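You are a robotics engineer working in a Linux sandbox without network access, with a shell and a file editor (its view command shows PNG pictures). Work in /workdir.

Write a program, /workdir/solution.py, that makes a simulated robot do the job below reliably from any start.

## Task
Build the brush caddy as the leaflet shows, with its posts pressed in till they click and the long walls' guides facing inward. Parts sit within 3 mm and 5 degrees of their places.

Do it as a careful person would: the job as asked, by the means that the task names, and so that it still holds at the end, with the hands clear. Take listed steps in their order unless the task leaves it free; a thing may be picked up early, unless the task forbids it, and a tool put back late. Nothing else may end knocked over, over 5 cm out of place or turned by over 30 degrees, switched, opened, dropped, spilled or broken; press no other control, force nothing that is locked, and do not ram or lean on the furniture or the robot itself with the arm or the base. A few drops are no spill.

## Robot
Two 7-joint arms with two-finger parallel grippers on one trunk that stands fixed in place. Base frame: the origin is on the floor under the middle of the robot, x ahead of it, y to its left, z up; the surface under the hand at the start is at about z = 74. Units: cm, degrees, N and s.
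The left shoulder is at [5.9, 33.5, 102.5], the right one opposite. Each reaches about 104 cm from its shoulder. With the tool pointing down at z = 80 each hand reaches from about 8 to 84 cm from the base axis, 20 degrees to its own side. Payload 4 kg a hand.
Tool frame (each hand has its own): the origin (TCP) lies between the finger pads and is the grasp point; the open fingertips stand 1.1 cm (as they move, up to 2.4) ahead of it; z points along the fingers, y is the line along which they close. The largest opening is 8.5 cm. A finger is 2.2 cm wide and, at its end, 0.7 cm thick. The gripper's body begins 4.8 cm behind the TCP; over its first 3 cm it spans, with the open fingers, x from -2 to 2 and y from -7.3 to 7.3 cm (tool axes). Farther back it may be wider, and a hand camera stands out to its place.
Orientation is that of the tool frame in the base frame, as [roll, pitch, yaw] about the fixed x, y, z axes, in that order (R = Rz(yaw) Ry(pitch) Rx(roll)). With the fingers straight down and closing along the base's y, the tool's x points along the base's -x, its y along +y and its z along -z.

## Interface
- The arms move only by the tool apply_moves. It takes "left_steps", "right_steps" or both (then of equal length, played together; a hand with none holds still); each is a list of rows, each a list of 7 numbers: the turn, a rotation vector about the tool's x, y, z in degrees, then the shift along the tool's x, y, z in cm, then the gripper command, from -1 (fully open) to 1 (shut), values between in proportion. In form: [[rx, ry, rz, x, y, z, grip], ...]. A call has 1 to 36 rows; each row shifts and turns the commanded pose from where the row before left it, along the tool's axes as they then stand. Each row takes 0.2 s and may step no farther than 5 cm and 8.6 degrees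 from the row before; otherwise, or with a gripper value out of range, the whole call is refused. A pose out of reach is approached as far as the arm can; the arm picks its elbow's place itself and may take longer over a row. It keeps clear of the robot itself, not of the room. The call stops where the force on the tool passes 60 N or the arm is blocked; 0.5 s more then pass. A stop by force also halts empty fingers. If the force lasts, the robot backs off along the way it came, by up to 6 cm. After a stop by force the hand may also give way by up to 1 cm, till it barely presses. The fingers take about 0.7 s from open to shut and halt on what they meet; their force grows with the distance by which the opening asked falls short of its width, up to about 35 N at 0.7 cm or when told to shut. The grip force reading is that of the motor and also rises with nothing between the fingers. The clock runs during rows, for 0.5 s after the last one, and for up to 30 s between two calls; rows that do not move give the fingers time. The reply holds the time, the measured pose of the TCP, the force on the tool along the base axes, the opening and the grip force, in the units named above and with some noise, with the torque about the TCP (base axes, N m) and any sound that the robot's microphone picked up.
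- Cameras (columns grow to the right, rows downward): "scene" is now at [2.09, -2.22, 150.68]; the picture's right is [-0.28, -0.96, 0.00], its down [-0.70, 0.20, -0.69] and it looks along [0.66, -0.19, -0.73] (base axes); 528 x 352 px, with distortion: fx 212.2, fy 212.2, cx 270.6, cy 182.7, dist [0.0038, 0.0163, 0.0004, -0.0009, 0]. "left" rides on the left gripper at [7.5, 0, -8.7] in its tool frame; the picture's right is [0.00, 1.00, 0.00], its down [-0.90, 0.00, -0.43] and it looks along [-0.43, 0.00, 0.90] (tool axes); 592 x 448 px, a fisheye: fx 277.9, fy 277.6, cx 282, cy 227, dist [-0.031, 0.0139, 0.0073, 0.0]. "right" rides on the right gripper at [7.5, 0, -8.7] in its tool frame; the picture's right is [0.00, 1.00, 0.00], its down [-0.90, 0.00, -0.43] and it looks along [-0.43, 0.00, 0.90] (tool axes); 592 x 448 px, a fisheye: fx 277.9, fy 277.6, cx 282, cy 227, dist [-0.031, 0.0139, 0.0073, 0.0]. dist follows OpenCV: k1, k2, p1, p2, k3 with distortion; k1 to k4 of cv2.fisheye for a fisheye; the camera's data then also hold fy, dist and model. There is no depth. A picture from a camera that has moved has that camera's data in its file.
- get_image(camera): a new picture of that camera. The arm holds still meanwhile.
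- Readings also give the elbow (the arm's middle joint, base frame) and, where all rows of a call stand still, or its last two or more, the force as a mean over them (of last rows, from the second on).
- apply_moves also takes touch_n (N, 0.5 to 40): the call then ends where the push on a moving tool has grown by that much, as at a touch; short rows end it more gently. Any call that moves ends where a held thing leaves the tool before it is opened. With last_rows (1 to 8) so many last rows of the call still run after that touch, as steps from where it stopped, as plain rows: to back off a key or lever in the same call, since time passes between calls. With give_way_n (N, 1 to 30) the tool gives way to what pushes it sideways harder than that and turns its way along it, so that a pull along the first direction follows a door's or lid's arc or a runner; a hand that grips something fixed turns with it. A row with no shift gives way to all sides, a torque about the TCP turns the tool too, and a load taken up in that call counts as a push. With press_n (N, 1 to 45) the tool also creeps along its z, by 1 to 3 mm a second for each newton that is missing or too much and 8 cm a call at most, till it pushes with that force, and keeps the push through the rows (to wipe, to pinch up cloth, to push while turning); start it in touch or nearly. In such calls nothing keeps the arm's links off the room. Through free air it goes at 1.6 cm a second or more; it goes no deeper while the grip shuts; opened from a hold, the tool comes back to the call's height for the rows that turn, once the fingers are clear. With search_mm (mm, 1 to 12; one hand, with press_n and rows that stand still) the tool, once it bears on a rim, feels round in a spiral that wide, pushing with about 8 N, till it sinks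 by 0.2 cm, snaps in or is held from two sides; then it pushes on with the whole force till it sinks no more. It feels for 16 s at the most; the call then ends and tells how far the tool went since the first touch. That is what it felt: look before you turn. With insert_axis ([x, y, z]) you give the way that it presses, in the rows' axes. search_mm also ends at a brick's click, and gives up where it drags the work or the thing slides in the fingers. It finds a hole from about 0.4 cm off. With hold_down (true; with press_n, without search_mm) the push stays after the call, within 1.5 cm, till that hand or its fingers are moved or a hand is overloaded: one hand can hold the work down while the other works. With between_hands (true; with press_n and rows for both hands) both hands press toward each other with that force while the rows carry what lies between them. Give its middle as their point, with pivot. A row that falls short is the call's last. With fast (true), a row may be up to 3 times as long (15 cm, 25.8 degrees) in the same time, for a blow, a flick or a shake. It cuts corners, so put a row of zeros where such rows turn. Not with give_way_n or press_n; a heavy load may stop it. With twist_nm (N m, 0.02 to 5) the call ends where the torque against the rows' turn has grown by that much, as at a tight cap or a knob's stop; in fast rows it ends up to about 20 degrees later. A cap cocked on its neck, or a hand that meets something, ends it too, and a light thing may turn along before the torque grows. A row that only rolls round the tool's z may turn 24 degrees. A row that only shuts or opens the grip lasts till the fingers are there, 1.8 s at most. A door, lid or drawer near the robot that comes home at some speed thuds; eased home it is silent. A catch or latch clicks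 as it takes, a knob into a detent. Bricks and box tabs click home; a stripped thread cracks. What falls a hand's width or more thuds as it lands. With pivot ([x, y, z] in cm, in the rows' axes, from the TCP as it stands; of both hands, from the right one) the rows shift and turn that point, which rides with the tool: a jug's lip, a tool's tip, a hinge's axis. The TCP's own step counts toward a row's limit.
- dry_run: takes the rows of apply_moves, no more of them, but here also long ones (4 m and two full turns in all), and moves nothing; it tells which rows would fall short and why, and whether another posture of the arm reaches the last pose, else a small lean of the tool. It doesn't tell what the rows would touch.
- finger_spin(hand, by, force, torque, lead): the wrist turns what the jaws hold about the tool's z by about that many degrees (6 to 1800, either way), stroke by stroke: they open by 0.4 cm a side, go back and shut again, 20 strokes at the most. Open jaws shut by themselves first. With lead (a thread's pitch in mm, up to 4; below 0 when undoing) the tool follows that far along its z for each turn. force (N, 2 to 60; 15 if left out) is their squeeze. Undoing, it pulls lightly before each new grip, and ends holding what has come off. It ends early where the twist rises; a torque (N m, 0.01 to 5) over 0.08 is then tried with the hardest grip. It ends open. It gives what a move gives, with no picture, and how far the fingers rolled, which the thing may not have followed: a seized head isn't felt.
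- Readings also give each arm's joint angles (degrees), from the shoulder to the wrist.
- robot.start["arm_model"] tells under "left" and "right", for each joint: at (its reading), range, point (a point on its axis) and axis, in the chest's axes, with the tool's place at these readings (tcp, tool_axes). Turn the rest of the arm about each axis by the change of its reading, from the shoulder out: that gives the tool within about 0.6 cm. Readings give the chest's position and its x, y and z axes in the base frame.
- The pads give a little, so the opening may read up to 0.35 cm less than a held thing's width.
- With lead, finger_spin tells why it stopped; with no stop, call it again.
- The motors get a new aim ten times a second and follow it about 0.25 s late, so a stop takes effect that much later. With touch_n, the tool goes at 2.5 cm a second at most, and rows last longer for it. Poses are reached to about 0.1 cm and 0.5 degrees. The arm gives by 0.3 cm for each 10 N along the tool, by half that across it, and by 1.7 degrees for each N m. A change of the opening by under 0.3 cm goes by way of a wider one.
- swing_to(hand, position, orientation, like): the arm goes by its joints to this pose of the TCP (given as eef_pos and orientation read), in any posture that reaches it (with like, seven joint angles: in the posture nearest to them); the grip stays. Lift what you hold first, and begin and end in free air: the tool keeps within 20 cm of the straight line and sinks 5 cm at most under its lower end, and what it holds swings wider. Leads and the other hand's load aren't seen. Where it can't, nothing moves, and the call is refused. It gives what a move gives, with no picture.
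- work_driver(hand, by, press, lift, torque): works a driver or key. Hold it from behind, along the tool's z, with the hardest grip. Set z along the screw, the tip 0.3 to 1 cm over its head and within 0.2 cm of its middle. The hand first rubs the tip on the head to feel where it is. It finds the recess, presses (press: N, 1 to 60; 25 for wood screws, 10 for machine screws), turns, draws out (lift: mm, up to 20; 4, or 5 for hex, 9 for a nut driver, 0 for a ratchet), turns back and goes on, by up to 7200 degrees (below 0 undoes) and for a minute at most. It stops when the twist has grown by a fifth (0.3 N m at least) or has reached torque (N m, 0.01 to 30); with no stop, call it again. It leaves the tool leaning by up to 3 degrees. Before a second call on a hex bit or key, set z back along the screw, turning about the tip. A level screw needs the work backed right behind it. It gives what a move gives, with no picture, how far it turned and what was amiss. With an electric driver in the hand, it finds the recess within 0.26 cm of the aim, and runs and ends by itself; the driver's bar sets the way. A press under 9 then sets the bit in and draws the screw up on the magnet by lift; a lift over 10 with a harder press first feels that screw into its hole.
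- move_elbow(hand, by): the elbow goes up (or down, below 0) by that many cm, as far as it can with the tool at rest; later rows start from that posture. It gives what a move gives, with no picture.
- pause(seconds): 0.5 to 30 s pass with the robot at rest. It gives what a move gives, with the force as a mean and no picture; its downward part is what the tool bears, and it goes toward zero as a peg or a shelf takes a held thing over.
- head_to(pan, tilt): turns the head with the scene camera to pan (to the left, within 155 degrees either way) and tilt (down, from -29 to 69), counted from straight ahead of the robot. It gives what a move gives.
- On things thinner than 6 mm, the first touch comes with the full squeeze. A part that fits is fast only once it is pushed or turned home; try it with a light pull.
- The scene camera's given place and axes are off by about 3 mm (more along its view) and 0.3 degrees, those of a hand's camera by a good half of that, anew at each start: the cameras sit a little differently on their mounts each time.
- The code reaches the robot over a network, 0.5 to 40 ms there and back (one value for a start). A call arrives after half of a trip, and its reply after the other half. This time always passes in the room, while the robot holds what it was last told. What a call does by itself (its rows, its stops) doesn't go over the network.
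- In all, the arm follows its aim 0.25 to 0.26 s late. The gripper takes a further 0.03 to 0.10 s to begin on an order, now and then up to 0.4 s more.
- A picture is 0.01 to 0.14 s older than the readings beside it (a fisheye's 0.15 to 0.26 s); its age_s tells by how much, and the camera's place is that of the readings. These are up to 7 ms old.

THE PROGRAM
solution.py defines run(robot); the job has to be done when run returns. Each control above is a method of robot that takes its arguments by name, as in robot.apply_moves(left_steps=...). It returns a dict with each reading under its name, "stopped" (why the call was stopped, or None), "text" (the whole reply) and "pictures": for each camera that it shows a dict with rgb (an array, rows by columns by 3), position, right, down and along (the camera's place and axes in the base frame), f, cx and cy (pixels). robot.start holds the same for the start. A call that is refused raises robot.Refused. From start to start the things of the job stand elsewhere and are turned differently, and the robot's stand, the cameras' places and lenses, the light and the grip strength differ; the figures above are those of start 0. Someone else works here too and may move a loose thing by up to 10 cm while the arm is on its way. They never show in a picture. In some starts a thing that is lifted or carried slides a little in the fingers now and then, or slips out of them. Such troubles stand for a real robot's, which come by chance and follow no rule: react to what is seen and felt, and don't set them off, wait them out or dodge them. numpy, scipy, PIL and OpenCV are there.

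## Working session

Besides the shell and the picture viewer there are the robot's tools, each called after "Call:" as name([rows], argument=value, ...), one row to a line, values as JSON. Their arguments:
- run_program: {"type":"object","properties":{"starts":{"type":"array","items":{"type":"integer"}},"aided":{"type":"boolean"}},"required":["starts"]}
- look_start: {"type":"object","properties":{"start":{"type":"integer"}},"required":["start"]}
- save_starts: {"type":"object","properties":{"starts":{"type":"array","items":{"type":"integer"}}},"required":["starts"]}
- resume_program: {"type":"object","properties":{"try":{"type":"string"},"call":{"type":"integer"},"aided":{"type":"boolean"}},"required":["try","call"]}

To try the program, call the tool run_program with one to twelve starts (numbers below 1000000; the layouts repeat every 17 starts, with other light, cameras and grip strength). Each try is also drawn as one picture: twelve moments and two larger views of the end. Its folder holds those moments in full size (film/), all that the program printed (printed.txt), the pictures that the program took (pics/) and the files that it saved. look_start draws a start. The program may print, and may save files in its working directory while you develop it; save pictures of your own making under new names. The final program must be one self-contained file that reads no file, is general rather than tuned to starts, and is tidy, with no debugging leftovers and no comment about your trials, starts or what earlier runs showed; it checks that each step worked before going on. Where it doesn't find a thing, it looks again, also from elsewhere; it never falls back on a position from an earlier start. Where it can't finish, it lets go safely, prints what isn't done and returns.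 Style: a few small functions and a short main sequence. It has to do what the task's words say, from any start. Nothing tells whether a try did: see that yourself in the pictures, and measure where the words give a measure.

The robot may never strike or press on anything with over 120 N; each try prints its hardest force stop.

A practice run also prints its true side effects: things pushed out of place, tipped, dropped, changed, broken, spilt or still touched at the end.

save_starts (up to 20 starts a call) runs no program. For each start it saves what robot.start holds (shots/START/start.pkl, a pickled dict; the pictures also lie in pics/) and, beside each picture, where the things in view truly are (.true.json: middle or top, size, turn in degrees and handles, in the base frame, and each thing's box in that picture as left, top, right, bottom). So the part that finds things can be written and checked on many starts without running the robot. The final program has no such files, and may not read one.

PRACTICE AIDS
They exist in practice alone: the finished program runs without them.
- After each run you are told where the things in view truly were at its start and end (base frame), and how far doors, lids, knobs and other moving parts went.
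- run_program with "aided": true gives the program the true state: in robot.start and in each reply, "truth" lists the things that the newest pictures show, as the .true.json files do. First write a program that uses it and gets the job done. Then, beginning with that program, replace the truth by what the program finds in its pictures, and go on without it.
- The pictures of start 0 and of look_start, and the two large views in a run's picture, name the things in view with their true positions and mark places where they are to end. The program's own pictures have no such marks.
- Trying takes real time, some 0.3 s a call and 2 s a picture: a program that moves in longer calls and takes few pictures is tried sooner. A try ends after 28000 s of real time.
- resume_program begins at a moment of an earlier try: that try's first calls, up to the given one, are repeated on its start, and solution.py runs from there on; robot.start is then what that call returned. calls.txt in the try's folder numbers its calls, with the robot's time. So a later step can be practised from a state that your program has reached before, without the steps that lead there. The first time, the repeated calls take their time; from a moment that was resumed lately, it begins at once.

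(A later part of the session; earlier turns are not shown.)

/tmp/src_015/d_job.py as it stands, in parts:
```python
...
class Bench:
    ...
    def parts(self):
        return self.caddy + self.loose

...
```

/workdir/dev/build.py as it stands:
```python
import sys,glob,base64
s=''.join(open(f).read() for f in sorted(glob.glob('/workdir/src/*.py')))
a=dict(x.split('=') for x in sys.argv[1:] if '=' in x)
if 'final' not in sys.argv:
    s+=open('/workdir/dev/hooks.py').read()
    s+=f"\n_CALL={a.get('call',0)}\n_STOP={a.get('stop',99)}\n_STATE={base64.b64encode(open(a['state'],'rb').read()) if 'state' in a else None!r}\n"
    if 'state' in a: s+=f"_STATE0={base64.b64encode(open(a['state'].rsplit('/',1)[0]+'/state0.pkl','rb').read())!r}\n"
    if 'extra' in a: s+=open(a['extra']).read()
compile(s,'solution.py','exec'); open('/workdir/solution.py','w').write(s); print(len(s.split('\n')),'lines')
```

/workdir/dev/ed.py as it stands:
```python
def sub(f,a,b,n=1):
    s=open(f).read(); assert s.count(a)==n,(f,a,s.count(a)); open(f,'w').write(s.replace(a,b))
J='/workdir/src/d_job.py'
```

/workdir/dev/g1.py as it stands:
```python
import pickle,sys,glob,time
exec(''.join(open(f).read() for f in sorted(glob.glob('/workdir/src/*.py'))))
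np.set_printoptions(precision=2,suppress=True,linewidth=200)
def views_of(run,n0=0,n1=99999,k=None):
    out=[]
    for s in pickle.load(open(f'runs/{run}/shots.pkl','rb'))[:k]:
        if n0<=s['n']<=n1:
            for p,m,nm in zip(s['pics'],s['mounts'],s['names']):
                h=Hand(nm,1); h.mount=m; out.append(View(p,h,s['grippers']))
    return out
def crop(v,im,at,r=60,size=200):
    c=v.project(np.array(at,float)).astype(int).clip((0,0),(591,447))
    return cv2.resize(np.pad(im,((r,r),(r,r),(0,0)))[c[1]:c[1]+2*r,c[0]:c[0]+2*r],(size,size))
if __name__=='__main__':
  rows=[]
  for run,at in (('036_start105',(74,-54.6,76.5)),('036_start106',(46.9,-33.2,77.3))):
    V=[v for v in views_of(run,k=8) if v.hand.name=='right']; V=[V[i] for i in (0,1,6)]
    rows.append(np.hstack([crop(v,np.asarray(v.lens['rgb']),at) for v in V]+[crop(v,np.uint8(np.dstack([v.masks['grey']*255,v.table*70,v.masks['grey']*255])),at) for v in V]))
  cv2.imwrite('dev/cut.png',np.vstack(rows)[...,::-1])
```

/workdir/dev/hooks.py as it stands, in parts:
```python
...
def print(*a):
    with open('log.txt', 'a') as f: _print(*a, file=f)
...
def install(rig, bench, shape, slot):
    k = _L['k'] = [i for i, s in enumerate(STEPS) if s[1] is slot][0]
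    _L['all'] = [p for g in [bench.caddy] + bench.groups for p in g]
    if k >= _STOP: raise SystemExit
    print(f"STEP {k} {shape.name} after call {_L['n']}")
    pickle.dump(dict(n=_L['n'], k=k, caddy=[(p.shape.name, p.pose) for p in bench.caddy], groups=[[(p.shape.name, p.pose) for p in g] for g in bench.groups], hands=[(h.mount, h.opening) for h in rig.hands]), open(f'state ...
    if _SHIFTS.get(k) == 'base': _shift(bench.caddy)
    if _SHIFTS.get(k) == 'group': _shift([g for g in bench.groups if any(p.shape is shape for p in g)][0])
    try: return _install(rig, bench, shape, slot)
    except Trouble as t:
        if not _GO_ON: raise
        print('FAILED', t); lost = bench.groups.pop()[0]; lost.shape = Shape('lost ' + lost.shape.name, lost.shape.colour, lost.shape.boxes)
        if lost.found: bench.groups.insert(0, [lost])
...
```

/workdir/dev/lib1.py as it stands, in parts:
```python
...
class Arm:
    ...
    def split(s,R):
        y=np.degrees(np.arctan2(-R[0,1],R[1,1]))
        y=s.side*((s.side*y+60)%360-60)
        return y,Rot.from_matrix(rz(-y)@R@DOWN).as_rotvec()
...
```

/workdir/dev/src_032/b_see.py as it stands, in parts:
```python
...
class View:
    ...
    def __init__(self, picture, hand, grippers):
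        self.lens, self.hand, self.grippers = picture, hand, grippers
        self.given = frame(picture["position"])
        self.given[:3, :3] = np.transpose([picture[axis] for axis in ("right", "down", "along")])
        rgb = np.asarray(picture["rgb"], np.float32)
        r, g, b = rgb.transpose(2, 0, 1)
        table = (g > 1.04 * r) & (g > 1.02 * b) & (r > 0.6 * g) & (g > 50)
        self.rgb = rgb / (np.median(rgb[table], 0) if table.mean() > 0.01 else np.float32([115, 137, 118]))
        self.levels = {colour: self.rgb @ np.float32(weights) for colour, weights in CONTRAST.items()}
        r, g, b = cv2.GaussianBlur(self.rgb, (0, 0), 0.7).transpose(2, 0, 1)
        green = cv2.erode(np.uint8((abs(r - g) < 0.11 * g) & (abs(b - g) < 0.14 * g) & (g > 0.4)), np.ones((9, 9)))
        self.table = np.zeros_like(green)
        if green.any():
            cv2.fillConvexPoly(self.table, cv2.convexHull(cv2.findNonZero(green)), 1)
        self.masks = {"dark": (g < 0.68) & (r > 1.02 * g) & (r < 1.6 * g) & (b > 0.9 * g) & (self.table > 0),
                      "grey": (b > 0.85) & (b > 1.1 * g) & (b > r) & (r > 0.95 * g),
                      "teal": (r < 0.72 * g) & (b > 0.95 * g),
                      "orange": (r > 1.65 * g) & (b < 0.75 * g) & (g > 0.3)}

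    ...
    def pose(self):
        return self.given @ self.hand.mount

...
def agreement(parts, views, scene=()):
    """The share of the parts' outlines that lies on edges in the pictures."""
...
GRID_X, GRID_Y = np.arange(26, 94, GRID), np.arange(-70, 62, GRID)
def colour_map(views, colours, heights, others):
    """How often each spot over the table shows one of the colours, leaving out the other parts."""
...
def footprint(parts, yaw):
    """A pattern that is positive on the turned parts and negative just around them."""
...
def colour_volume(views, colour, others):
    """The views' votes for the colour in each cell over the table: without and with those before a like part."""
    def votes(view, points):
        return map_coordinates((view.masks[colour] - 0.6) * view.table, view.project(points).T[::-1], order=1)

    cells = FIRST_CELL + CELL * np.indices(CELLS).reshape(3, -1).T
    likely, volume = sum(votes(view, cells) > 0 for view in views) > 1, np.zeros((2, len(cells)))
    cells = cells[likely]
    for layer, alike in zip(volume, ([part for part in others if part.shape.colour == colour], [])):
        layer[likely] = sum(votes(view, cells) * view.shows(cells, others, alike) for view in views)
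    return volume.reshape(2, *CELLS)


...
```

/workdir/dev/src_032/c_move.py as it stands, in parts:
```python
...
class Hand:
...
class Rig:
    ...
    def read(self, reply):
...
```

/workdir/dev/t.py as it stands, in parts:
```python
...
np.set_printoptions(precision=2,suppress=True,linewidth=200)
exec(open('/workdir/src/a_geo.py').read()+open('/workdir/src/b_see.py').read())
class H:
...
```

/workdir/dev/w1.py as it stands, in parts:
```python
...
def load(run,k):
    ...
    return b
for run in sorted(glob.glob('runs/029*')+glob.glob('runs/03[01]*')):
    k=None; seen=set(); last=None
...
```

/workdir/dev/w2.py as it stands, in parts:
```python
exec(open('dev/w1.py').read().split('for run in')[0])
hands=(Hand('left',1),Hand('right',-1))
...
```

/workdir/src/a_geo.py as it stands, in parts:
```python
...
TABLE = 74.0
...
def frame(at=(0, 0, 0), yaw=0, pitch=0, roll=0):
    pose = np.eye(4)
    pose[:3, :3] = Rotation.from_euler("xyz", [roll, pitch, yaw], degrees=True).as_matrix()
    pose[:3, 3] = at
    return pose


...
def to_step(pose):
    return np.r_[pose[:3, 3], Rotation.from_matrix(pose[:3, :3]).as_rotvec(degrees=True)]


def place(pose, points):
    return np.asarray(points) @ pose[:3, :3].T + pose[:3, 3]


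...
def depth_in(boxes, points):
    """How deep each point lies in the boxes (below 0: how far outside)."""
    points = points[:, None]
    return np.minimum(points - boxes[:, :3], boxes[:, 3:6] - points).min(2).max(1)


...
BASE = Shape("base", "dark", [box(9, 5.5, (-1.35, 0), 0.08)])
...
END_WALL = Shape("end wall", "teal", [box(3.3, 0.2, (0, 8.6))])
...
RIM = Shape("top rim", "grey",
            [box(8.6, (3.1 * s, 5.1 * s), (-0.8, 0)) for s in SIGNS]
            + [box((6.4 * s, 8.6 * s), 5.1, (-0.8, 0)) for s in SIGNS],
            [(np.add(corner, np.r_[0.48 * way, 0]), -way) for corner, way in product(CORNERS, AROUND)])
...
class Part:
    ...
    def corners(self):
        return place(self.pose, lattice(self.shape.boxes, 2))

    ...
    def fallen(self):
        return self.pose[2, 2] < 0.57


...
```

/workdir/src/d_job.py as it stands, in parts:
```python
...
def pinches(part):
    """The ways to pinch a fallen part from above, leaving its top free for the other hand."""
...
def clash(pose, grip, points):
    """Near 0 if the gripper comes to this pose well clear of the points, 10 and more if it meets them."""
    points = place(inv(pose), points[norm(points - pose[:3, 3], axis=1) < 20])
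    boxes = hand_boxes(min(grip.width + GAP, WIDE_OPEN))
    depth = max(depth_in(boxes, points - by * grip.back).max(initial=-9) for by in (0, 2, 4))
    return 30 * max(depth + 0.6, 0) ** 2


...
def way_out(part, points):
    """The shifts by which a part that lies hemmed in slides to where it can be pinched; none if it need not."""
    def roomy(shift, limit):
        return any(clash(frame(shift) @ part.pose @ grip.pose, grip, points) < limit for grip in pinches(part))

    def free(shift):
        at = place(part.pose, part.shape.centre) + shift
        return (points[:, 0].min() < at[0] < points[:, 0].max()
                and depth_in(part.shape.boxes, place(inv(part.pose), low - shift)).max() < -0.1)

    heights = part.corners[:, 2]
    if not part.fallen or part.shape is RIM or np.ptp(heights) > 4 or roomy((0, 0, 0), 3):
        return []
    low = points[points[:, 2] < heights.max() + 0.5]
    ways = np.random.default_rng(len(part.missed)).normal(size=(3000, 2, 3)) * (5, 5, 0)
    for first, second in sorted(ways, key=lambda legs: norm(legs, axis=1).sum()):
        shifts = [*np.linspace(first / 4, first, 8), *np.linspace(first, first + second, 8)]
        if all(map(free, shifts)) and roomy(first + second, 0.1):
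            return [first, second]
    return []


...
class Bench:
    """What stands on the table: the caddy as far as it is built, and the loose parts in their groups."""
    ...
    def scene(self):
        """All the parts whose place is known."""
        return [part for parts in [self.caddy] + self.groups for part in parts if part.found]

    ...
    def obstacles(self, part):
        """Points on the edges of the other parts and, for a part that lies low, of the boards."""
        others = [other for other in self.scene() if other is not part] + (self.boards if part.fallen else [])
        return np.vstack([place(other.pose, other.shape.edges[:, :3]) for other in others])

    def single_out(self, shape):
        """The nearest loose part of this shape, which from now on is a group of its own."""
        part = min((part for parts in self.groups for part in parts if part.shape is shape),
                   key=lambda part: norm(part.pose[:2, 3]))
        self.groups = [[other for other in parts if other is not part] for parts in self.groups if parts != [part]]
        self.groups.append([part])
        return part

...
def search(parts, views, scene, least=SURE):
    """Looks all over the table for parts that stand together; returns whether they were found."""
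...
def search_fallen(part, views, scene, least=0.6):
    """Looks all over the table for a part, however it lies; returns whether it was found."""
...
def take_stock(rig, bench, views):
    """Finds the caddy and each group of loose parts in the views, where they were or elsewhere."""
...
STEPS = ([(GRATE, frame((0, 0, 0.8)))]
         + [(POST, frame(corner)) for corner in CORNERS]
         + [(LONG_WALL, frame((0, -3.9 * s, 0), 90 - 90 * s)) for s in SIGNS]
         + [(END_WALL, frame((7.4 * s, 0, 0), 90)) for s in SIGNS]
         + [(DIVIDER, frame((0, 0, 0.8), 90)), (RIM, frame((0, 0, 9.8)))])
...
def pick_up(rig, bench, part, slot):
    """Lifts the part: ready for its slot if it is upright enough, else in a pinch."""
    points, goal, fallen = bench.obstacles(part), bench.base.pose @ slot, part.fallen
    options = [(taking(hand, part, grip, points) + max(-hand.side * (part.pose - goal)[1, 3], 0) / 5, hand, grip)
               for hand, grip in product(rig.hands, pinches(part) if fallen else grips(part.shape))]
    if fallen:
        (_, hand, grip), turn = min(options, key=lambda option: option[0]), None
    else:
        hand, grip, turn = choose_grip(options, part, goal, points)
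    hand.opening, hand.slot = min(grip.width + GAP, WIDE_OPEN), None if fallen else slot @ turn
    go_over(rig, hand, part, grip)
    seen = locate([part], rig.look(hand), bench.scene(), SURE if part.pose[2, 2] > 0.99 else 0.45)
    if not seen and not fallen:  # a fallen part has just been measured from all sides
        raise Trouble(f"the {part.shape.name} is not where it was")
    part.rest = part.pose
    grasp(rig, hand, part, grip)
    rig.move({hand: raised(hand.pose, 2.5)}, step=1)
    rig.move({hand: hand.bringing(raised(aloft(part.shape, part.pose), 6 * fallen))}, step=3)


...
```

```bash
cd /workdir; python3 - <<'E'
exec(open('dev/ed.py').read())
B='src/b_see.py'
sub(B,'(b > 0.85) & (b > 1.1 * g) & (b > r) & (r > 0.95 * g)','(b > 0.85) & (r + b > 2.17 * g) & (b > 0.84 * r) & (r > 0.95 * g)')
sub(B,'(r < 0.72 * g) & (b > 0.95 * g)','(r < 0.76 * g) & (b > 0.92 * g)')
E
cat > dev/g4.py <<'E'
__name__='x'; exec(open('dev/g1.py').read()); import json
cv2.setNumThreads(1)
for f in sorted(glob.glob('runs/03[4-6]*/shots.pkl'))[int(sys.argv[1])::2]:
    run=f.split('/')[1]; S=pickle.load(open(f'runs/{run}/state0.pkl','rb')); V=views_of(run,k=4); base=Part(BASE,S['caddy'][0][1]); base.found=True
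    j=json.load(open(f'shots/{int(run[9:])%17}/pics/000_scene.true.json')); T={t['name']:t['centre'] for t in (j if isinstance(j,list) else j['things'])}
    b=Bench(base); take_stock(type('R',(),{'hands':[]}),b,V); o=[]
    for g in (b.groups[0],b.groups[4]):
        p=Part(g[0].shape,frame((0,0,77.4 if g[0].shape is RIM else 76.6))); others={base} if p.shape is RIM else set(b.scene())-set(g)
        sh,seen=colour_map(V,{'grey'},[p.pose[2,3]],others); sc=(np.array([cv2.filter2D(sh,-1,footprint([p],y)) for y in range(-90,90,6)])*seen).max(0)
        d=np.hypot(*np.meshgrid(GRID_X-T[p.shape.name][0],GRID_Y-T[p.shape.name][1]))
        o+=[p.shape.name[-5:],round(norm(g[0].pose[:2,3]-T[p.shape.name][:2]),1),'true %.2f other %.2f'%(sc[d<2].max(),sc[d>9].max())]
    print(run,[int(g[0].found) for g in b.groups],*o,flush=True)
E
export OMP_NUM_THREADS=1; time (python3 dev/g4.py 0 & python3 dev/g4.py 1; wait)
for a in "036_start100 8" "036_start109 7"; do echo "== $a"; dev/seg.sh $a 130 | grep -E "near|grip |TOUCH|WAY|press_n" | head -22; done; dev/seg.sh 036_start102 10 130 | grep -E "near|grip |down|best top" | head -14
```

```text
034_start12 [1, 1, 1, 1, 1] p rim 0.1 true 0.79 other 0.23 grate 0.4 true 0.76 other 0.41
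034_start10 [1, 1, 1, 1, 1] p rim 0.1 true 0.75 other 0.22 grate 0.3 true 0.63 other 0.43
034_start7 [0, 0, 1, 0, 1] p rim 64.4 true 0.77 other 0.23 grate 0.2 true 0.65 other 0.50
035_start1 [0, 1, 1, 0, 1] p rim 59.9 true 0.79 other 0.30 grate 0.5 true 0.67 other 0.56
036_start100 [1, 1, 1, 1, 1] p rim 0.1 true 0.83 other 0.21 grate 0.3 true 0.71 other 0.37
036_start101 [1, 1, 1, 1, 1] p rim 0.2 true 0.83 other 0.25 grate 0.4 true 0.67 other 0.40
036_start103 [0, 0, 1, 0, 1] p rim 59.9 true 0.80 other 0.31 grate 0.5 true 0.62 other 0.46
036_start102 [0, 1, 0, 0, 0] p rim 68.5 true 0.74 other 0.21 grate 69.3 true 0.72 other 0.46
036_start105 [0, 1, 1, 1, 0] p rim 75.0 true 0.74 other 0.23 grate 92.0 true 0.56 other 0.42
036_start104 [0, 1, 0, 1, 0] p rim 63.0 true 0.69 other 0.22 grate 39.3 true 0.67 other 0.47
036_start108 [1, 1, 1, 1, 1] p rim 0.1 true 0.79 other 0.22 grate 0.1 true 0.59 other 0.46
036_start106 [1, 1, 1, 0, 1] p rim 0.1 true 0.80 other 0.22 grate 0.1 true 0.69 other 0.28
036_start109 [0, 0, 0, 0, 0] p rim 64.4 true 0.77 other 0.23 grate 57.0 true 0.70 other 0.48
036_start110 [1, 1, 1, 1, 1] p rim 0.1 true 0.74 other 0.22 grate 0.3 true 0.66 other 0.37
036_start111 [0, 1, 1, 1, 1] p rim 69.3 true 0.79 other 0.21 grate 0.1 true 0.47 other 0.42
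== 036_start100 8
 grip left [-0. 0. 7.63 0. -0. 0. ] 0.4 [51.23 5.81 48.27 81.72]
 near end wall True 0.96 [ 58.75 13.37 75.69 -95.96 9.11 67.33] 14.1
 near end wall True 0.97 [ 58.74 13.37 75.71 -96.36 9.18 67.25] 24.5
 grip left [ 0. -0.93 1.9 180. -83.64 -90. ] 6.6 [ 55.11 -15.56 46.45 4.44]
 #348 t713.4 apply [17]  l [57.16, 14.78, 84.93] F[0.3, 1.1, 1.6] w8.5 TOUCH 13 
 #349 t714.5 apply [13]  l [57.14, 14.81, 84.93] F[0.1, 0.7, 1.8] w8.5 TOUCH 3 
 near end wall True 0.95 [ 58.75 13.38 75.69 -96.14 9.18 67.31] 15.1
 WAY [] 0.7
 grip right [ 0. -0.89 2.29 0. -72.14 90. ] 6.6 [ 70.08 54.26 77.14 -84.59]
 #389 t796.8 apply [18]  r [55.7, 15.29, 84.94] F[0.0, 1.5, -0.3] w8.54 TOUCH 13 
 #390 t797.9 apply [14]  r [55.66, 15.22, 84.91] F[-1.6, 0.0, 0.9] w8.54 TOUCH 3 
 near end wall True 0.95 [ 58.73 13.37 75.69 -96.3 9.07 67.16] 14.3
 WAY [] 0.6
 grip right [ 0. -0.9 2.29 0. 72.3 -90. ] 6.6 [70.02 54.27 76.91 95.23]
 #432 t888.1 apply [18]  r [55.63, 15.45, 84.86] F[-0.8, -0.4, -0.5] w8.54 TOUCH 13 
 #433 t889.1 apply [14]  r [55.62, 15.44, 84.85] F[-1.0, -0.3, 0.5] w8.54 TOUCH 3 
 near end wall True 0.94 [ 58.74 13.38 75.69 -96.29 9.23 67.26] 15.7
 WAY [] 0.7
 grip left [ 0. -0.94 2.09 -0. -84.29 90. ] 6.6 [ 48.48 -14.69 24.77 6.43]
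 #474 t972.9 apply [17]  l [56.35, 14.99, 85.05] F[-0.4, 0.8, 1.9] w8.5 TOUCH 12 
 #475 t974.0 apply [14]  l [56.36, 14.97, 85.05] F[-0.7, 1.0, 1.4] w8.5 TOUCH 3 
 near end wall True 0.96 [ 58.74 13.38 75.66 -96.03 9.22 67.25] 15.1
== 036_start109 7
 grip left [ -0.15 0. 7.82 0. -12. 0. ] 0.4 [ 52. -34.4 57.1 39.23]
 near end wall True 0.79 [ 53.81 -7.52 76.07 53.07 -1.29 -87.29] 13.9
 near end wall True 0.81 [ 54.26 -7.49 75.68 52.85 -1.03 -87.24] 23.7
 grip left [ 0.15 -0. 7.82 0. -12. 180. ] 0.4 [ 51.81 -69.45 60.91 -45.03]
 #288 t559.5 apply [19]  l [44.06, -7.81, 84.72] F[-0.3, 0.4, 2.2] w2.17 TOUCH 19 
 #289 t560.7 apply [8]  l [44.39, -7.73, 84.49] F[2.3, 0.3, 1.7] w2.17 TOUCH 3 
 near end wall True 0.84 [ 54.26 -7.42 75.72 53.6 1.3 -87.95] 13.3
 grip left [ -0.15 0. 7.82 0. 12. 180. ] 0.4 [ 39.83 -64.3 51.18 -80.05]
 #332 t651.2 apply [20]  l [43.81, -7.82, 84.71] F[1.1, 0.5, 2.7] w2.15 TOUCH 20 
 #333 t652.3 apply [8]  l [43.92, -7.84, 84.73] F[-0.1, -1.1, 2.6] w2.15 TOUCH 3 
 near end wall True 0.79 [ 54.21 -7.44 75.66 52.71 -1.04 -87.33] 12.6
 near end wall True 0.8 [ 54.3 -7.48 75.72 53.83 -0.85 -87.95] 12.9
 near end wall True 0.79 [ 54.21 -7.43 75.67 52.85 -0.72 -87.38] 12.3
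 near end wall True 0.79 [ 54.25 -7.45 75.65 53.12 -0.74 -87.61] 13.1
 near end wall True 0.81 [ 54.33 -7.46 75.71 53.72 -0.36 -87.87] 13.2
 grip right [ 2. 4.1 1.13 0. -0. 0. ] 2.0 [56.92 -4.68 51.57 85.99]
 best top rim 1 False 0.12 [ 57.37 -14.24 92.2 -0. 0.3 134.8 ] [0.1 0.14] 0.1
 near top rim True 0.79 [ 63.6 -17.29 81.07 11.07 -38.63 153.31] 16.1
 near top rim True 0.8 [ 63.61 -17.28 81.07 11.06 -38.63 153.32] 26.3
 best top rim 2 False 0.16 [55.44 -9.41 85.36 -0. -0. 86.29] [0.2 0.14] 1.0
 grip right [ 2.99 4.1 1.39 0. -34. 180. ] 2.0 [ 62.86 15.75 75.35 135.95]
 best top rim 5 True 0.57 [ 55.55 -10.14 88.12 -0.1 -0.73 86.79] [0.71 0.43] 0.2
down [ 0.06 -0.03 1.11 -0.02 -0.13 -0.04] False
 best top rim 5 False 0.38 [55.55 -9.5 88.29 0.15 0.07 86.02] [0.59 0.24] 0.2
 best top rim 5 False 0.38 [55.55 -9.5 88.29 0.15 0.07 86.02] [0.59 0.24] 0.2
 best top rim 5 True 0.53 [55.54 -9.71 88.23 -0.6 -0.03 86.3 ] [0.6 0.46] 0.2
down [ 0.04 0. 1.02 -0.43 -0.03 -0.02] False
 best top rim 5 False 0.46 [55.42 -9.74 88.3 0.06 0.17 86.25] [0.57 0.37] 0.2
 best top rim 5 False 0.46 [55.42 -9.74 88.3 0.06 0.17 86.25] [0.57 0.37] 0.2
real	3m10.064s
user	5m53.685s
sys	0m2.515s
```

```bash
cd /workdir; python3 - <<'E'
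exec(open('dev/ed.py').read())
sub('src/a_geo.py','''        return self.pose[2, 2] < 0.57
''','''        """Whether it has to be pinched; with a leaning part, each miss changes the way of taking it."""
        return self.pose[2, 2] < (0.87 if len(self.missed) % 2 else 0.57)
''')
sub(J,'''    low = points[points[:, 2] < heights.max() + 0.5]
''','''    low = points[points[:, 2] < heights.max() + 0.5]
    low[:, 2] = np.maximum(low[:, 2] - 0.4, TABLE + 0.2)  # it glides over the edges that it rests on
''')
sub(J,'''    if not seen and not fallen:  # a fallen part has just been measured from all sides
        raise''','''    if not (seen or fallen or len(part.missed) > 1):  # in those cases it has just been measured from all sides
        part.missed.append(part.pose @ grip.pose)
        raise''')
sub('src/b_see.py','''    likely, volume = sum(votes(view, cells) > 0 for view in views) > 1, np.zeros((2, len(cells)))
    cells = cells[likely]
''','''    likely = np.concatenate([sum(votes(view, some) > 0 for view in views) > 1 for some in np.array_split(cells, 40)])
    cells, volume = cells[likely], np.zeros((2, len(cells)), np.float32)
''')
sub('dev/g1.py',"h.mount=m;","h.mount=pickle.load(open(f'runs/{run}/state0.pkl','rb'))['hands'][nm=='right'][0];")
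sub('dev/g4.py',"sorted(glob.glob('runs/03[4-6]*/shots.pkl'))[int(sys.argv[1])::2]","[f'runs/036_start{n}/' for n in sys.argv[1:]]")
E
cat > dev/w4.py <<'E'
__name__='x'; exec(open('dev/g1.py').read()); exec(open('dev/w1.py').read().split('for run in')[0]); import resource
hands=(Hand('left',1),Hand('right',-1))
for run,k,v in (('036_start100',8,[58.74,13.37,75.71,-96.36,9.18,67.25]),('036_start109',7,[54.26,-7.49,75.68,52.85,-1.03,-87.24]),('035_start1',8,[53.04,-3.06,74.2,-89.91,-1.49,82.86]),('031_start12',9,[52.2,15.56,74.21,90.31,-0.28,-102.77])):
    b=load('runs/'+run,k); p=b.single_out(STEPS[k][0]); p.pose=frame(v[:3],*v[3:][::-1]); p.missed=[np.eye(4)]; pts=b.obstacles(p)
    print(run,p.fallen,round(min(clash(p.pose@g.pose,g,pts) for g in pinches(p)),1),np.array(way_out(p,pts)).ravel(),flush=True)
for run,k in (('036_start102',10),('036_start111',0),('036_start101',8)):
    L=open(f'runs/{run}/log.txt').read().split(f'STEP {k} ')[1].split('DROP')[1]; n0=int(re.search(r'#(\d+)',L)[1]); pre=L.split('  near ')
    n1=int(re.findall(r'#(\d+)',pre[0])[-1]); b=load('runs/'+run,k); p=b.single_out(STEPS[k][0]); V=views_of(run,n0,n1); t=time.time()
    r=search_fallen(p,V,b.scene(),0.4); print(run,len(V),r,p.pose[:3,3],agreement([p],V,b.scene()).round(2),'was',re.sub(' +',' ',pre[1][:60]),round(time.time()-t),resource.getrusage(0).ru_maxrss//1000,'MB',flush=True)
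E
export OMP_NUM_THREADS=1; time (python3 dev/g4.py 105 106 111 109 & python3 dev/w4.py; wait)
```

```text
036_start100 True 122.7 []
036_start109 True 36.5 []
035_start1 True 96.5 [-1.   3.3  0.  -0.5  0.6  0. ]
031_start12 True 27.6 [-2.1 -1.4 -0.   0.1 -0.3 -0. ]
036_start105 [1, 1, 1, 1, 0] p rim 0.1 true 0.78 other 0.23 grate 92.0 true 0.55 other 0.31
036_start102 14 True [ 63.6 -17.3  81.1] 0.79 was top rim True 0.79 [ 63.6 -17.29 81.07 11.07 -38.63 153.31 33 384 MB
036_start106 [1, 1, 1, 1, 1] p rim 0.0 true 0.81 other 0.23 grate 0.1 true 0.69 other 0.27
036_start111 12 True [55.7  6.  75.8] 0.83 was drain grate True 0.83 [ 55.67 6.04 75.79 -0.04 0.12 10 22 411 MB
036_start111 [1, 1, 1, 1, 1] p rim 0.0 true 0.84 other 0.21 grate 0.1 true 0.53 other 0.41
036_start101 14 True [52.7 20.8 76. ] 0.94 was end wall True 0.94 [ 59.2 15.18 75.86 -89. 0.06 49.3 19 413 MB
036_start109 [1, 1, 1, 1, 1] p rim 0.1 true 0.82 other 0.24 grate 0.1 true 0.69 other 0.49
real	1m35.841s
user	2m48.931s
sys	0m2.928s
```

```bash
cd /workdir; cat > dev/w5.py <<'E'
__name__='x'; exec(open('dev/g1.py').read()); exec(open('dev/w1.py').read().split('for run in')[0])
np.set_printoptions(precision=2)
if sys.argv[1]=='a':
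    run='036_start105'; b=load('runs/'+run,0); rim=b.groups[0]; p=b.groups[4][0]; p.found=False; V=views_of(run,k=8); search(rim,V[:8],b.scene())
    _fit=fit
    def fit(parts,views,*a,**k):
        _fit(parts,views,*a,**k); print('  ',to_step(parts[0].pose),agreement(parts,views,b.scene()).round(2),np.array([agreement(parts,[v],b.scene()) for v in views]))
    print(search([p],V[:8],b.scene())); print(search([p],V[8:],b.scene()))
    fit=_fit; p.pose=frame((0,0,76.6)); print(search_fallen(p,V[8:],b.scene(),0.4),to_step(p.pose),agreement([p],V[8:],b.scene()))
else:
    v=[58.74,13.37,75.71,-96.36,9.18,67.25]; b=load('runs/036_start100',8); p=b.single_out(END_WALL); p.pose=frame(v[:3],*v[3:][::-1]); pts=b.obstacles(p)
    print(p.corners[::2]); low=pts[pts[:,2]<p.corners[:,2].max()+0.5]; low[:,2]=np.maximum(low[:,2]-0.4,74.2)
    for a in (150,165,180,195):
        o=[]
        for d in (0,1,3,6,9):
            s=d*np.array([np.cos(np.radians(a)),np.sin(np.radians(a)),0]); D=depth_in(p.shape.boxes,place(inv(p.pose),low-s)); o+=[D.max().round(2),low[D.argmax()].round(1),round(min(clash(frame(s)@p.pose@g.pose,g,pts) for g in pinches(p))),'|']
        print(a,*o)
E
export OMP_NUM_THREADS=1; python3 dev/w5.py a > /tmp/a.txt & python3 dev/w5.py b; wait; cat /tmp/a.txt
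```

```text
[[57.47 10.4  76.43]
 [57.49 10.33 76.04]
 [59.99 16.41 75.38]
 [60.01 16.34 74.99]]
150 -0.34 [54.6 11.1 75.8] 123 | -0.33 [51.8 20.1 74.2] 69 | -0.03 [49.7 20.1 74.2] 24 | -0.24 [52.9 20.2 75.4] 0 | 0.11 [44.3 19.9 74.9] 0 |
165 -0.34 [54.6 11.1 75.8] 123 | -0.2 [54.6 11.1 75.8] 69 | 0.02 [49.7 20.1 74.2] 25 | -0.05 [46.4 20.  74.2] 22 | 0.14 [44.3 19.9 74.7] 4 |
180 -0.34 [54.6 11.1 75.8] 123 | -0.06 [54.6 11.1 75.8] 73 | -0.04 [53.9 10.9 76.4] 21 | -0.56 [46.4 20.  74.2] 2 | -0.72 [44.3 19.9 74.9] 0 |
195 -0.34 [54.6 11.1 75.8] 123 | -0.01 [54.6 11.1 75.8] 60 | 0.01 [54.6 11.1 75.8] 13 | -0.2 [52.7 10.6 75.8] 0 | -1.59 [51.9 11.  74.2] 0 |
   [ 74.64 -55.16  77.03 -17.53 -11.02  82.61] 0.29 [0.   0.16 0.   0.5  0.   0.43 0.15 0.  ]
   [ 74.   -54.59  77.64   6.36   0.85  78.03] 0.4 [0.   0.12 0.   0.37 0.   0.67 0.26 0.  ]
   [ 74.27 -54.56  76.94  18.36  12.37  77.8 ] 0.5 [0.   0.39 0.   0.58 0.   0.53 0.29 0.  ]
   [ 75.07 -53.33  77.38 -23.49  -8.26  75.45] 0.27 [0.   0.09 0.   0.41 0.   0.46 0.17 0.  ]
   [ 74.43 -53.89  77.25  12.04  -1.52  83.66] 0.39 [0.   0.24 0.   0.4  0.   0.5  0.27 0.  ]
   [ 74.18 -54.51  77.1   18.72  12.74  77.43] 0.48 [0.   0.44 0.   0.53 0.   0.54 0.26 0.  ]
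   [ 74.99 -57.55  77.56 -16.51   8.65 -68.23] 0.28 [0.   0.   0.   0.13 0.   0.31 0.24 0.  ]
   [ 74.84 -58.16  77.34   1.9    0.36 -74.09] 0.27 [0.   0.   0.   0.06 0.   0.23 0.29 0.  ]
   [ 75.28 -57.69  77.3   13.6  -10.5  -76.4 ] 0.28 [0.   0.15 0.   0.35 0.   0.34 0.19 0.  ]
   [ 75.73 -60.21  76.99 -15.6   10.27 -67.91] 0.3 [0.   0.   0.   0.21 0.   0.43 0.19 0.  ]
   [ 75.26 -59.55  76.91   0.42   0.65 -73.48] 0.26 [0.   0.   0.   0.07 0.   0.26 0.25 0.  ]
   [ 75.17 -59.04  76.97  19.33  -8.47 -74.38] 0.34 [0.   0.   0.   0.   0.   0.36 0.26 0.  ]
   [ 74.86 -52.79  78.39 -17.5  -13.14  79.57] 0.21 [0.   0.07 0.   0.15 0.   0.45 0.16 0.  ]
   [ 74.54 -52.14  77.66   4.85   1.08  78.34] 0.38 [0.   0.14 0.   0.36 0.   0.53 0.28 0.  ]
   [ 74.73 -52.56  76.96  16.79  11.93  77.31] 0.53 [0.   0.33 0.   0.52 0.   0.68 0.25 0.  ]
   [ 75.67 -51.23  76.3  -17.86 -12.31  82.73] 0.2 [0.   0.07 0.   0.09 0.   0.54 0.09 0.  ]
   [ 74.88 -51.44  77.44   5.86   2.06  80.28] 0.29 [0.   0.12 0.   0.24 0.   0.5  0.14 0.  ]
   [ 74.69 -52.43  77.07  16.95  11.79  77.4 ] 0.53 [0.   0.28 0.   0.52 0.   0.7  0.26 0.  ]
False
   [ 74.36 -54.48  77.53  -9.   -10.55  83.86] 0.33 [0.   0.19 0.   0.42 0.   0.33 0.   0.29]
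   [ 73.93 -54.68  76.73   9.35   6.05  78.21] 0.51 [0.   0.39 0.   0.33 0.   0.67 0.   0.36]
   [ 74.22 -54.64  76.91  17.16  12.3   77.31] 0.66 [0.   0.46 0.   0.56 0.   0.78 0.   0.41]
   [ 73.79 -52.78  76.25 -14.21 -12.45  77.19] 0.29 [0.   0.35 0.   0.13 0.   0.35 0.   0.23]
   [ 71.95 -54.96  76.04   0.24  -4.87  83.9 ] 0.27 [0.   0.39 0.   0.2  0.   0.22 0.   0.32]
   [ 74.21 -54.64  76.92  17.2   12.32  77.28] 0.66 [0.   0.46 0.   0.56 0.   0.78 0.   0.4 ]
   [ 74.39 -51.2   75.92 -14.98 -14.58  78.49] 0.31 [0.   0.39 0.   0.1  0.   0.36 0.   0.26]
   [ 73.77 -53.61  76.93   5.05   3.6   77.5 ] 0.35 [0.   0.25 0.   0.17 0.   0.44 0.   0.31]
   [ 74.22 -54.63  76.92  17.18  12.41  77.14] 0.65 [0.   0.46 0.   0.56 0.   0.76 0.   0.39]
   [ 74.46 -50.29  75.99 -14.87 -15.52  79.94] 0.25 [0.   0.28 0.   0.08 0.   0.35 0.   0.21]
   [ 74.69 -50.22  76.52   0.21   0.19  77.47] 0.28 [0.   0.25 0.   0.15 0.   0.36 0.   0.24]
   [ 74.84 -52.    76.9   16.85  12.34  76.91] 0.5 [0.   0.43 0.   0.32 0.   0.6  0.   0.29]
   [ 74.31 -57.32  77.2  -12.25 -11.29  83.82] 0.23 [0.   0.06 0.   0.26 0.   0.23 0.   0.21]
   [ 73.83 -57.12  77.23   4.33  -1.25  81.42] 0.3 [0.   0.12 0.   0.18 0.   0.36 0.   0.26]
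   [ 73.46 -58.11  76.85  16.98  12.5   76.7 ] 0.37 [0.   0.   0.   0.13 0.   0.51 0.   0.25]
   [ 73.61 -55.77  75.69 -14.74 -11.65  75.86] 0.3 [0.   0.23 0.   0.21 0.   0.37 0.   0.25]
   [ 74.04 -54.7   76.71  11.03   7.63  77.88] 0.53 [0.   0.46 0.   0.31 0.   0.68 0.   0.38]
   [ 74.21 -55.57  76.67  17.74  10.91  78.68] 0.49 [0.   0.34 0.   0.25 0.   0.64 0.   0.3 ]
True
True [ 74.25 -54.66  76.88  17.26  12.45  77.26] 0.6571313
```

```bash
cd /workdir; python3 - <<'E'
exec(open('dev/ed.py').read())
sub(J,"low - shift)).max() < -0.1)","low - shift)).max() < 0.03)")
E
sed -i 's/^for run,k in ((.036_start102.*/for run,k in ():/' dev/w4.py; OMP_NUM_THREADS=1 python3 dev/w4.py & python3 dev/g3.py | grep worst | cut -c1-330; wait; python3 - <<'E'
import pickle,numpy as np
D=[d for d in pickle.load(open('dev/D.pkl','rb')) if d[0].isdigit() and int(d[0])>=200]
def ext(name,f,sel):
    w={}
    for d in D:
        if sel(d): w.setdefault(d[:2],[]).append(f(d))
    s=sorted((round(float(np.median(v)),2),k[0]) for k,v in w.items()); print(name,s[:2],s[-2:])
ext('ref',lambda d:d[6][1],lambda d:1); ext('refr',lambda d:d[6][0]/d[6][1],lambda d:1); ext('refb',lambda d:d[6][2]/d[6][1],lambda d:1)
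ext('grey b/r',lambda d:d[4][2]/d[4][0],lambda d:d[3]=='grey'); ext('grey g',lambda d:d[4][1],lambda d:d[3]=='grey'); ext('base g',lambda d:d[4][1],lambda d:d[2]=='base')
E
python3 dev/build.py stop=1
```

```text
036_start100 True 122.7 [-0.1  0.2  0.   2.1  3.6  0. ]
036_start109 True 36.5 []
035_start1 True 96.5 [-1.   3.3  0.  -0.5  0.6  0. ]
031_start12 True 27.6 [-2.1 -1.4 -0.   0.1 -0.3 -0. ]
   worst [(('103r', 'left', 'drain grate'), 0.18, 1), (('10', 'right', 'drain grate'), 0.23, 1), (('0', 'right', 'drain grate'), 0.33, 1), (('11', 'right', 'drain grate'), 0.41, 1), (('2', 'right', 'drain grate'), 0.41, 1), (('203', 'right', 'drain grate'), 0.59, 1), (('206', 'right', 'drain grate'), 0.64, 1), (('14', 'left', 'd
   worst [(('105', 'left', 'base'), 0.0, 1), (('12', 'left', 'post'), 0.0, 2), (('206', 'left', 'post'), 0.0, 2), (('6', 'left', 'post'), 0.0, 2), (('200', 'left', 'post'), 0.17, 2), (('8', 'left', 'post'), 0.17, 2), (('12r', 'left', 'post'), 0.29, 7), (('0', 'left', 'post'), 0.33, 1), (('13', 'left', 'post'), 0.33, 2)]
   worst [(('2', 'right', 'end wall'), 0.0, 1), (('104r', 'right', 'end wall'), 0.25, 2), (('103r', 'right', 'end wall'), 0.39, 3), (('12r', 'right', 'end wall'), 0.42, 2), (('109r', 'right', 'end wall'), 0.44, 3), (('12', 'right', 'end wall'), 0.58, 2), (('0', 'right', 'end wall'), 0.6, 1), (('106r', 'right', 'end wall'), 0.61,
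   worst [(('1r', 'right', 'divider'), 0.67, 1), (('1', 'right', 'divider'), 0.75, 1), (('104r', 'left', 'divider'), 0.83, 2), (('209', 'left', 'divider'), 0.83, 1), (('7r', 'right', 'divider'), 0.83, 1), (('104r', 'right', 'divider'), 0.83, 1), (('109r', 'right', 'divider'), 0.83, 1), (('102r', 'right', 'divider'), 0.92, 2), ((
ref [(107.99, '210'), (110.98, '202')] [(159.04, '204'), (182.0, '215')]
refr [(0.78, '206'), (0.79, '200')] [(0.91, '205'), (0.93, '204')]
refb [(0.75, '212'), (0.76, '207')] [(0.9, '201'), (0.9, '214')]
grey b/r [(0.98, '215'), (1.0, '205')] [(1.18, '200'), (1.18, '209')]
grey g [(0.87, '208'), (0.93, '203')] [(1.48, '217'), (1.7, '216')]
base g [(0.39, '215'), (0.39, '217')] [(0.59, '214'), (0.65, '206')]
1334 lines
```

```bash
cd /workdir; python3 - <<'E'
exec(open('dev/ed.py').read())
sub(J,'''    low = points[points[:, 2] < heights.max() + 0.5]
    low[:, 2] = np.maximum(low[:, 2] - 0.4, TABLE + 0.2)  # it glides over the edges that it rests on
''','''    low = np.vstack([points - (0, 0, by) for by in np.arange(0.4, 2.5, 0.2)])  # it may glide over edges
    low = low[(low[:, 2] > heights.min()) & (low[:, 2] < heights.max())]
''')
E
time OMP_NUM_THREADS=1 python3 dev/w4.py; python3 dev/build.py stop=1
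```

```text
036_start100 True 122.7 []
036_start109 True 36.5 []
035_start1 True 96.5 [-1.   3.3  0.  -0.5  0.6  0. ]
031_start12 True 27.6 [-2.1 -1.4 -0.   0.1 -0.3 -0. ]
1334 lines
real	0m8.119s
user	0m7.998s
sys	0m0.063s
```

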